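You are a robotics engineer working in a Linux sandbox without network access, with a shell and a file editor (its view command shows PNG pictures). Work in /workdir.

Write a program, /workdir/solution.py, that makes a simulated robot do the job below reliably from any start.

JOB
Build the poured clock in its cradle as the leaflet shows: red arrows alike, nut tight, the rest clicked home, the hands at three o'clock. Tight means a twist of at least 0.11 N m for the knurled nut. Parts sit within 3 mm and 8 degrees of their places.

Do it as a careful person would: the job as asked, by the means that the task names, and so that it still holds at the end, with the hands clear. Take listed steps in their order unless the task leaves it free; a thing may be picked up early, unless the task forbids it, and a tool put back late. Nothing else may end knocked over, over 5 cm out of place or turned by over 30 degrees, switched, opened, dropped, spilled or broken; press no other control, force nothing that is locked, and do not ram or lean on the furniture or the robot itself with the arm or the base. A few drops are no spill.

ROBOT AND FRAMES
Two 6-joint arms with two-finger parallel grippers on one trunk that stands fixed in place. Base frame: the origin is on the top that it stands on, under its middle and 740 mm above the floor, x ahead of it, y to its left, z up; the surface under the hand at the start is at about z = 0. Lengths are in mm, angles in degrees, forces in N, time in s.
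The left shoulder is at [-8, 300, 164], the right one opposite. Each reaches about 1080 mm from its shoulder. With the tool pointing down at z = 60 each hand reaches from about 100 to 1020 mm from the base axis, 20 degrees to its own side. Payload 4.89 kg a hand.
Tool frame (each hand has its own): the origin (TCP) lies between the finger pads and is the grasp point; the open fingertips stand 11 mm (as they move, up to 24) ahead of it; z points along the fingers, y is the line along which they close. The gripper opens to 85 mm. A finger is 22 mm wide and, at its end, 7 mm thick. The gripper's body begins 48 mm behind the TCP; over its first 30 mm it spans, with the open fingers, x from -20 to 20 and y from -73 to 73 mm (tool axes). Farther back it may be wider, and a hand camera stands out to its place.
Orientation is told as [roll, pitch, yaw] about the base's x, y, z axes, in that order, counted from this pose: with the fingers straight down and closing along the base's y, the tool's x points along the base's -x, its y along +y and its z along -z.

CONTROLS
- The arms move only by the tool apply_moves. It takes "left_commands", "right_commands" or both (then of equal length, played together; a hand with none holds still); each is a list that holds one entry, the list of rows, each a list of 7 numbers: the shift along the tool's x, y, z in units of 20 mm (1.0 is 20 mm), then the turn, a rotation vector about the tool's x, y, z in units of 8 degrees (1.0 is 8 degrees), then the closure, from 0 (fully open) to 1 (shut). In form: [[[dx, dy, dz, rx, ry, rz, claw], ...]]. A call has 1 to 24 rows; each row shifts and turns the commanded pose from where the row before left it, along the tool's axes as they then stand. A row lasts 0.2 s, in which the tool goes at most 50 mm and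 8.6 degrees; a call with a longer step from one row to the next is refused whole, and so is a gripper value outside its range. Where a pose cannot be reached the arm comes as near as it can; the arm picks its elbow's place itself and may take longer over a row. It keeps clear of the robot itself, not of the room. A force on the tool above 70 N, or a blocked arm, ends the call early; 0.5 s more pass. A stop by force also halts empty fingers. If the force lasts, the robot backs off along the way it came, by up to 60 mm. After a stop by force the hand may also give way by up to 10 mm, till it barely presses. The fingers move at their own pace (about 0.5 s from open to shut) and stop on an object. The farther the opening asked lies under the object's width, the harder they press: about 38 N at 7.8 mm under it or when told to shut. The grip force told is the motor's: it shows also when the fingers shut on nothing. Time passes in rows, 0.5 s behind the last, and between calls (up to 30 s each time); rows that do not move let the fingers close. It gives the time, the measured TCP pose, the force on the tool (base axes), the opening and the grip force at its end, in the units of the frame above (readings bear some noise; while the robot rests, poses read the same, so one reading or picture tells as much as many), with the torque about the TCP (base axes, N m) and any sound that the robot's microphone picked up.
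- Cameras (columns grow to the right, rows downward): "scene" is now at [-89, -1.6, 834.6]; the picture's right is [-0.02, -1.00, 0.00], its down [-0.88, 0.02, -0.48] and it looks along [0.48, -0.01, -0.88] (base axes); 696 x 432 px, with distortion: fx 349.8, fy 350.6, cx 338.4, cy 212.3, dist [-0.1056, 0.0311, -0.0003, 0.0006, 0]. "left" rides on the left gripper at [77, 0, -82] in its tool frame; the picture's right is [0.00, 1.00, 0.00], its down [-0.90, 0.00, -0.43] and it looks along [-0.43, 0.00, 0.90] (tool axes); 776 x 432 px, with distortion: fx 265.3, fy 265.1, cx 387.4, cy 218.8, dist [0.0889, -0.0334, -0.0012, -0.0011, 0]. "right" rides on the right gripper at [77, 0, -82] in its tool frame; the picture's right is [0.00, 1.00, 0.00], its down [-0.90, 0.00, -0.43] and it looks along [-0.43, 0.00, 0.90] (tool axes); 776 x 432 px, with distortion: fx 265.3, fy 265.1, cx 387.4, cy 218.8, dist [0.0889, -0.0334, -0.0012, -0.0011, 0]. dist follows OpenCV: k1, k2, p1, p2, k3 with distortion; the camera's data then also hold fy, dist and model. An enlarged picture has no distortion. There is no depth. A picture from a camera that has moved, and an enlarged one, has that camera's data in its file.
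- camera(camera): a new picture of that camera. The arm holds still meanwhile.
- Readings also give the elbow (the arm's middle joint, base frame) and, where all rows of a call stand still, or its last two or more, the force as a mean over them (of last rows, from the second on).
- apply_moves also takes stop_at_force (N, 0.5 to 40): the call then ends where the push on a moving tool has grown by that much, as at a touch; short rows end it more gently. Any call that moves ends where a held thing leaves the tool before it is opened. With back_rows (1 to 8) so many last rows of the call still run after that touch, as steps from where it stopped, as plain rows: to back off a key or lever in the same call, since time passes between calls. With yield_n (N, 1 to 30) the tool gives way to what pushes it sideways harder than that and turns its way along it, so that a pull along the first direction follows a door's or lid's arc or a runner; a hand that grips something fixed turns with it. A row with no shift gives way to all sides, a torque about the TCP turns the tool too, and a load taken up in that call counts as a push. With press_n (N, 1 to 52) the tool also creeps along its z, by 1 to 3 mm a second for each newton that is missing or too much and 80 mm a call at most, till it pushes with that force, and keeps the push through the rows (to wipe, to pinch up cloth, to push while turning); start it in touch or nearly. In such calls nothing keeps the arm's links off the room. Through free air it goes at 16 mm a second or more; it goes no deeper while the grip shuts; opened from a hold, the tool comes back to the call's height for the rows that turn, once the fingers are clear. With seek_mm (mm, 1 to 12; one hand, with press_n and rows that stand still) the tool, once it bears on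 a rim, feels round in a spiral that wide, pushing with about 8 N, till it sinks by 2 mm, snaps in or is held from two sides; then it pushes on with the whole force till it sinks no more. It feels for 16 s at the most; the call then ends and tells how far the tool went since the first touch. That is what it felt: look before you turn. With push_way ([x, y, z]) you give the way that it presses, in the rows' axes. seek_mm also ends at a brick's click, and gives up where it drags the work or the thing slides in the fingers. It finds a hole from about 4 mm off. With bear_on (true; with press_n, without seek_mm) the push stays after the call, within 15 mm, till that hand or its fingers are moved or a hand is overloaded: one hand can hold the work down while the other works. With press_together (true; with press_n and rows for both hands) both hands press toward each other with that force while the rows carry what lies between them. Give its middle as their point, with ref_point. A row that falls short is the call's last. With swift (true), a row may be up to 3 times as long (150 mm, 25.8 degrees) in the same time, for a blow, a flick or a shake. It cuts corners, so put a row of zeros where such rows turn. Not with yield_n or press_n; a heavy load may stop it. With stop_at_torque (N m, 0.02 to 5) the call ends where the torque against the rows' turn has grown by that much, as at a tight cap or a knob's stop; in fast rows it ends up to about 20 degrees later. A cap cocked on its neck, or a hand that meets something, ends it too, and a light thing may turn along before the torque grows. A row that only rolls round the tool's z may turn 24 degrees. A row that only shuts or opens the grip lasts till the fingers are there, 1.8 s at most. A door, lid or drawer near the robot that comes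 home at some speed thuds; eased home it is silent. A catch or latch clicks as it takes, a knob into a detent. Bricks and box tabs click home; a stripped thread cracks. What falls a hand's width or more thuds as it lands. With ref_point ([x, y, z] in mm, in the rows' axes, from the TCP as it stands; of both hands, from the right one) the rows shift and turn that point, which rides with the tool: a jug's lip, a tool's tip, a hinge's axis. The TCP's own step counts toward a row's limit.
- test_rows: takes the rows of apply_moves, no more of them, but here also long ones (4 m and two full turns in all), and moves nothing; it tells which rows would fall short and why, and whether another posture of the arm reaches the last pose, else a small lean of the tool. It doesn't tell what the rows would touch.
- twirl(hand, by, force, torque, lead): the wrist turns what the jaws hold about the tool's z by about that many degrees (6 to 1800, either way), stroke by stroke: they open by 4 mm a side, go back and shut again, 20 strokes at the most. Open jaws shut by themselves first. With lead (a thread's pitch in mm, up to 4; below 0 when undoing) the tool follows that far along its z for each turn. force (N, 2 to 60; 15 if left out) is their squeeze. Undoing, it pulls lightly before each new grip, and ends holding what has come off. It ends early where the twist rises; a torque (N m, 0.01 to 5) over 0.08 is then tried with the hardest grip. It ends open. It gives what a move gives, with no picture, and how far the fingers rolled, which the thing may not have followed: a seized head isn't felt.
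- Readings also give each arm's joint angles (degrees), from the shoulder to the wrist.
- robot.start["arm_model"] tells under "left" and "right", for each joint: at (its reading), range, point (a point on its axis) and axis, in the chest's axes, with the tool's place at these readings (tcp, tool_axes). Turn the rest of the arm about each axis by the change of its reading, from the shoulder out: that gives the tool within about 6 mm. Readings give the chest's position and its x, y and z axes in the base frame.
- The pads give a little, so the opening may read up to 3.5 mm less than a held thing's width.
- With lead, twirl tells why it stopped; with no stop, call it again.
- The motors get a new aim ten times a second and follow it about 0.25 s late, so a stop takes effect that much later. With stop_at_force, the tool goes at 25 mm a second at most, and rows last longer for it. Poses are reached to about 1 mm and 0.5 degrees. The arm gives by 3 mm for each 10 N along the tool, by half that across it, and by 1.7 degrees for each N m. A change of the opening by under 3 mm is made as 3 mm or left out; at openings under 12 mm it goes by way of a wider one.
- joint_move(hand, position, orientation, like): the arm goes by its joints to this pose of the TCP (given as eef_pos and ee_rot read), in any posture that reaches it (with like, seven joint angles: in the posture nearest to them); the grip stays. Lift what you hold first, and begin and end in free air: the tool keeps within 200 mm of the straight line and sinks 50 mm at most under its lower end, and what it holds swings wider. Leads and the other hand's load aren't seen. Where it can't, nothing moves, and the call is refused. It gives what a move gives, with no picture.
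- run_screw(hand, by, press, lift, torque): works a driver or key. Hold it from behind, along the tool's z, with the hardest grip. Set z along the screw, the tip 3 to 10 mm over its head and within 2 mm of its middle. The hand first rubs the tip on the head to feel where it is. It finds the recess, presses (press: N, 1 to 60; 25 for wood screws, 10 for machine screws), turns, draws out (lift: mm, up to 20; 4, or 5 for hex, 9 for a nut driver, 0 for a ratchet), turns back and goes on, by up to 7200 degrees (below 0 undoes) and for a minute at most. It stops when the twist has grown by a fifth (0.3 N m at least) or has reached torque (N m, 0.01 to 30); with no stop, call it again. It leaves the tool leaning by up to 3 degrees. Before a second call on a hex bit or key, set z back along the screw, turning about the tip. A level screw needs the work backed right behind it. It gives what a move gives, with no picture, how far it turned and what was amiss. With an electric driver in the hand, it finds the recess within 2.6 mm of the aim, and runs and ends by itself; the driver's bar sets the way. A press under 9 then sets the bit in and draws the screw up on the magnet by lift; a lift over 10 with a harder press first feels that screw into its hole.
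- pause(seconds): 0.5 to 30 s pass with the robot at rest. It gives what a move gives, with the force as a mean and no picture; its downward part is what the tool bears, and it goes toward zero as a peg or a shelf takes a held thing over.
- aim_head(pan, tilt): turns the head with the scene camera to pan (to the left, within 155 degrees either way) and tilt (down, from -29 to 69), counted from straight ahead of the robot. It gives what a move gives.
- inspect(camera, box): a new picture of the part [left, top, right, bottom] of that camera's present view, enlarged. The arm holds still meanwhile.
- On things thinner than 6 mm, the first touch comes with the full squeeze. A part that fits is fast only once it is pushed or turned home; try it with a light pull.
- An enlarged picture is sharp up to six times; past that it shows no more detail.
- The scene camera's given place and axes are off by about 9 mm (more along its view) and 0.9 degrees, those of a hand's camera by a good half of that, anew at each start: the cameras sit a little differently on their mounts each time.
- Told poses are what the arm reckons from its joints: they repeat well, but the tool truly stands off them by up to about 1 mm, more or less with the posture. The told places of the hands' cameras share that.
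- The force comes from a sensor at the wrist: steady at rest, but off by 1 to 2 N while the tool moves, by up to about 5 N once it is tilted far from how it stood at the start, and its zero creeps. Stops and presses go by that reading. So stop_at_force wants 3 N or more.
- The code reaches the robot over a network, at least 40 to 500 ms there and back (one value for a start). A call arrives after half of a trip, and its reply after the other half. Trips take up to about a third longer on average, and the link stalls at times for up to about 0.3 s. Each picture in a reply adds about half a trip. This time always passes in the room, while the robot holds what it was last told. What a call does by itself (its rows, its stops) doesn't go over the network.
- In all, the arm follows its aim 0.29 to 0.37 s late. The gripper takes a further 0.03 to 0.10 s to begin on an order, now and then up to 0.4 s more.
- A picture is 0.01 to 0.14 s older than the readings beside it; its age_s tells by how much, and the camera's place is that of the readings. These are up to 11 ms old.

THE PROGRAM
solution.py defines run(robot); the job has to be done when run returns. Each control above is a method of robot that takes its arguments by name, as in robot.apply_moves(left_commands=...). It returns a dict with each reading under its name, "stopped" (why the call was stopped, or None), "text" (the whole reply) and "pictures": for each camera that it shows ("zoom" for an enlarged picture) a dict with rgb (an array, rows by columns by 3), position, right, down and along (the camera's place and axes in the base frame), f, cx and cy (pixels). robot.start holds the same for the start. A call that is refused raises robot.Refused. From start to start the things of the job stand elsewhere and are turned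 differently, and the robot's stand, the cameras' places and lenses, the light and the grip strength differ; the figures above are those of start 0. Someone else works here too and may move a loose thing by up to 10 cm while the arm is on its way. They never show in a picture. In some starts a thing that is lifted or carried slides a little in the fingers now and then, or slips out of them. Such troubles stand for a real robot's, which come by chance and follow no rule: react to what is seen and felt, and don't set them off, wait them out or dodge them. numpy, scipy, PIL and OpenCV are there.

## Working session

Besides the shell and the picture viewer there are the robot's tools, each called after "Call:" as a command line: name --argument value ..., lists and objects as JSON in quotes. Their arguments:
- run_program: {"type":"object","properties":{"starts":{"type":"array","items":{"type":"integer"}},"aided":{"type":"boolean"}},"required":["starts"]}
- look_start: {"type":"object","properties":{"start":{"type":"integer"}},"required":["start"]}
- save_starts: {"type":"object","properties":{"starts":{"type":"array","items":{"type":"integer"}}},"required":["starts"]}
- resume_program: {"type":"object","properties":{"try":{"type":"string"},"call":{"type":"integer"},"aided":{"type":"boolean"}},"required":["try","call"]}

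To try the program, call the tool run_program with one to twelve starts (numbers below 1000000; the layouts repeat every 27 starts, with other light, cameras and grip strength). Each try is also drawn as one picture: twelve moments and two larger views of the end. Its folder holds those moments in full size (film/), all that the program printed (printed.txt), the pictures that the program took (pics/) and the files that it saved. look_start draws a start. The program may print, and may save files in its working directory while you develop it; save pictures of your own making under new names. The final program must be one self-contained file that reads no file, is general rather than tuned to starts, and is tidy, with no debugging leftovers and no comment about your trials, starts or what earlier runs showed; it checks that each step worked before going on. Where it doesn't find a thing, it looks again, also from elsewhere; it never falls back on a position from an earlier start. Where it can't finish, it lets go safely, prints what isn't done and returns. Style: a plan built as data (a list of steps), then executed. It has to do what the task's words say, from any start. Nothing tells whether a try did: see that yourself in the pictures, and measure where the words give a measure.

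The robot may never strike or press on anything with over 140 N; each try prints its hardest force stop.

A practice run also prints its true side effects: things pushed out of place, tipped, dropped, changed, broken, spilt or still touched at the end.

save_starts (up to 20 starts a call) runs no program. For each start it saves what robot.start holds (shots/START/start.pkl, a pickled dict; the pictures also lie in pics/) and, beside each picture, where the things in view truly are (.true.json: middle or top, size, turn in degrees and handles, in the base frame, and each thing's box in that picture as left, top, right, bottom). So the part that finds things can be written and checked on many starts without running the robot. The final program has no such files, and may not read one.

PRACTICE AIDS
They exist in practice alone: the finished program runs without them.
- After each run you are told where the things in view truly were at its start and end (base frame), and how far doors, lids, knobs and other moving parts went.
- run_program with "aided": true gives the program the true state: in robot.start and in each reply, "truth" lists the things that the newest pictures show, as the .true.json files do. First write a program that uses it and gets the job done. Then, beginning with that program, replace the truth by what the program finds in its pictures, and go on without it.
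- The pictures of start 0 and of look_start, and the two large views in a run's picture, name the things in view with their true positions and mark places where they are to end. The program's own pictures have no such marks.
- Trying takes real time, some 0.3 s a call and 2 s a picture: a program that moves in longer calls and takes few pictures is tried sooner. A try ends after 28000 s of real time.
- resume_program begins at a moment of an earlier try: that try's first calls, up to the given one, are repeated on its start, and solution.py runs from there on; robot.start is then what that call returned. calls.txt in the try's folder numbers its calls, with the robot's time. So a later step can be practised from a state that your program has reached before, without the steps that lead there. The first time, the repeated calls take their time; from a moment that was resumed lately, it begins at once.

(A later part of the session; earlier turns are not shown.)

View /workdir/tmp/a.png

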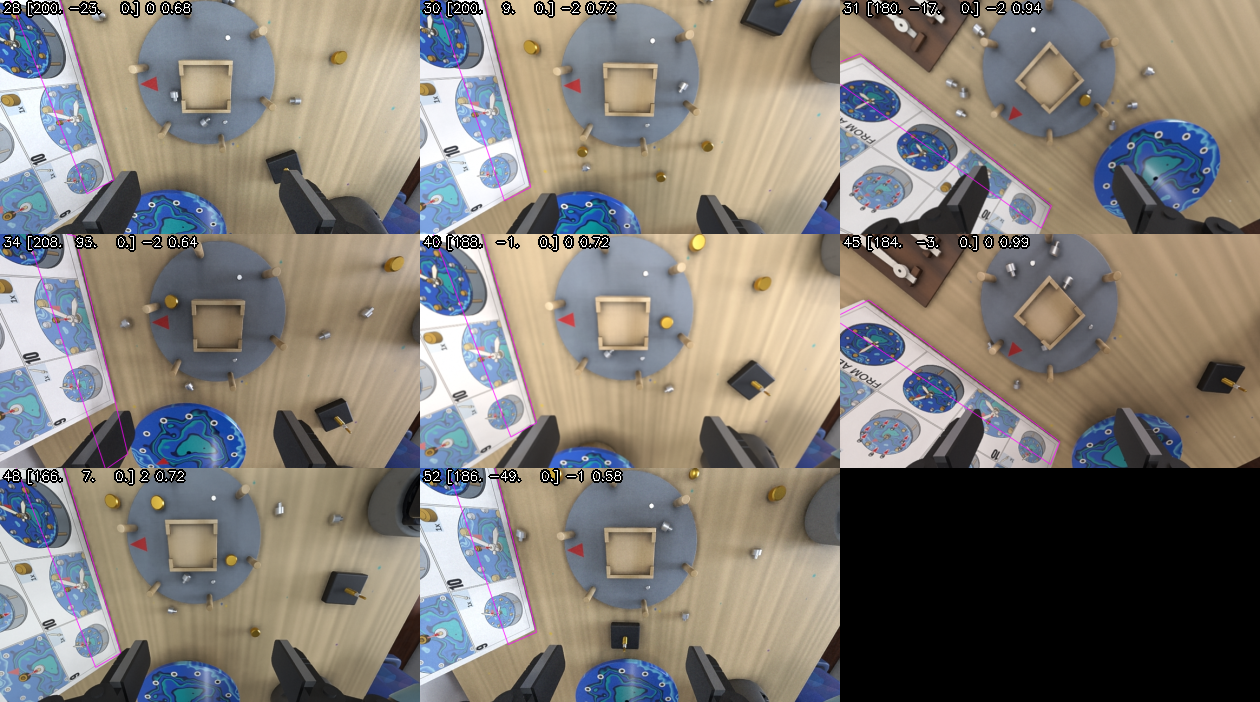

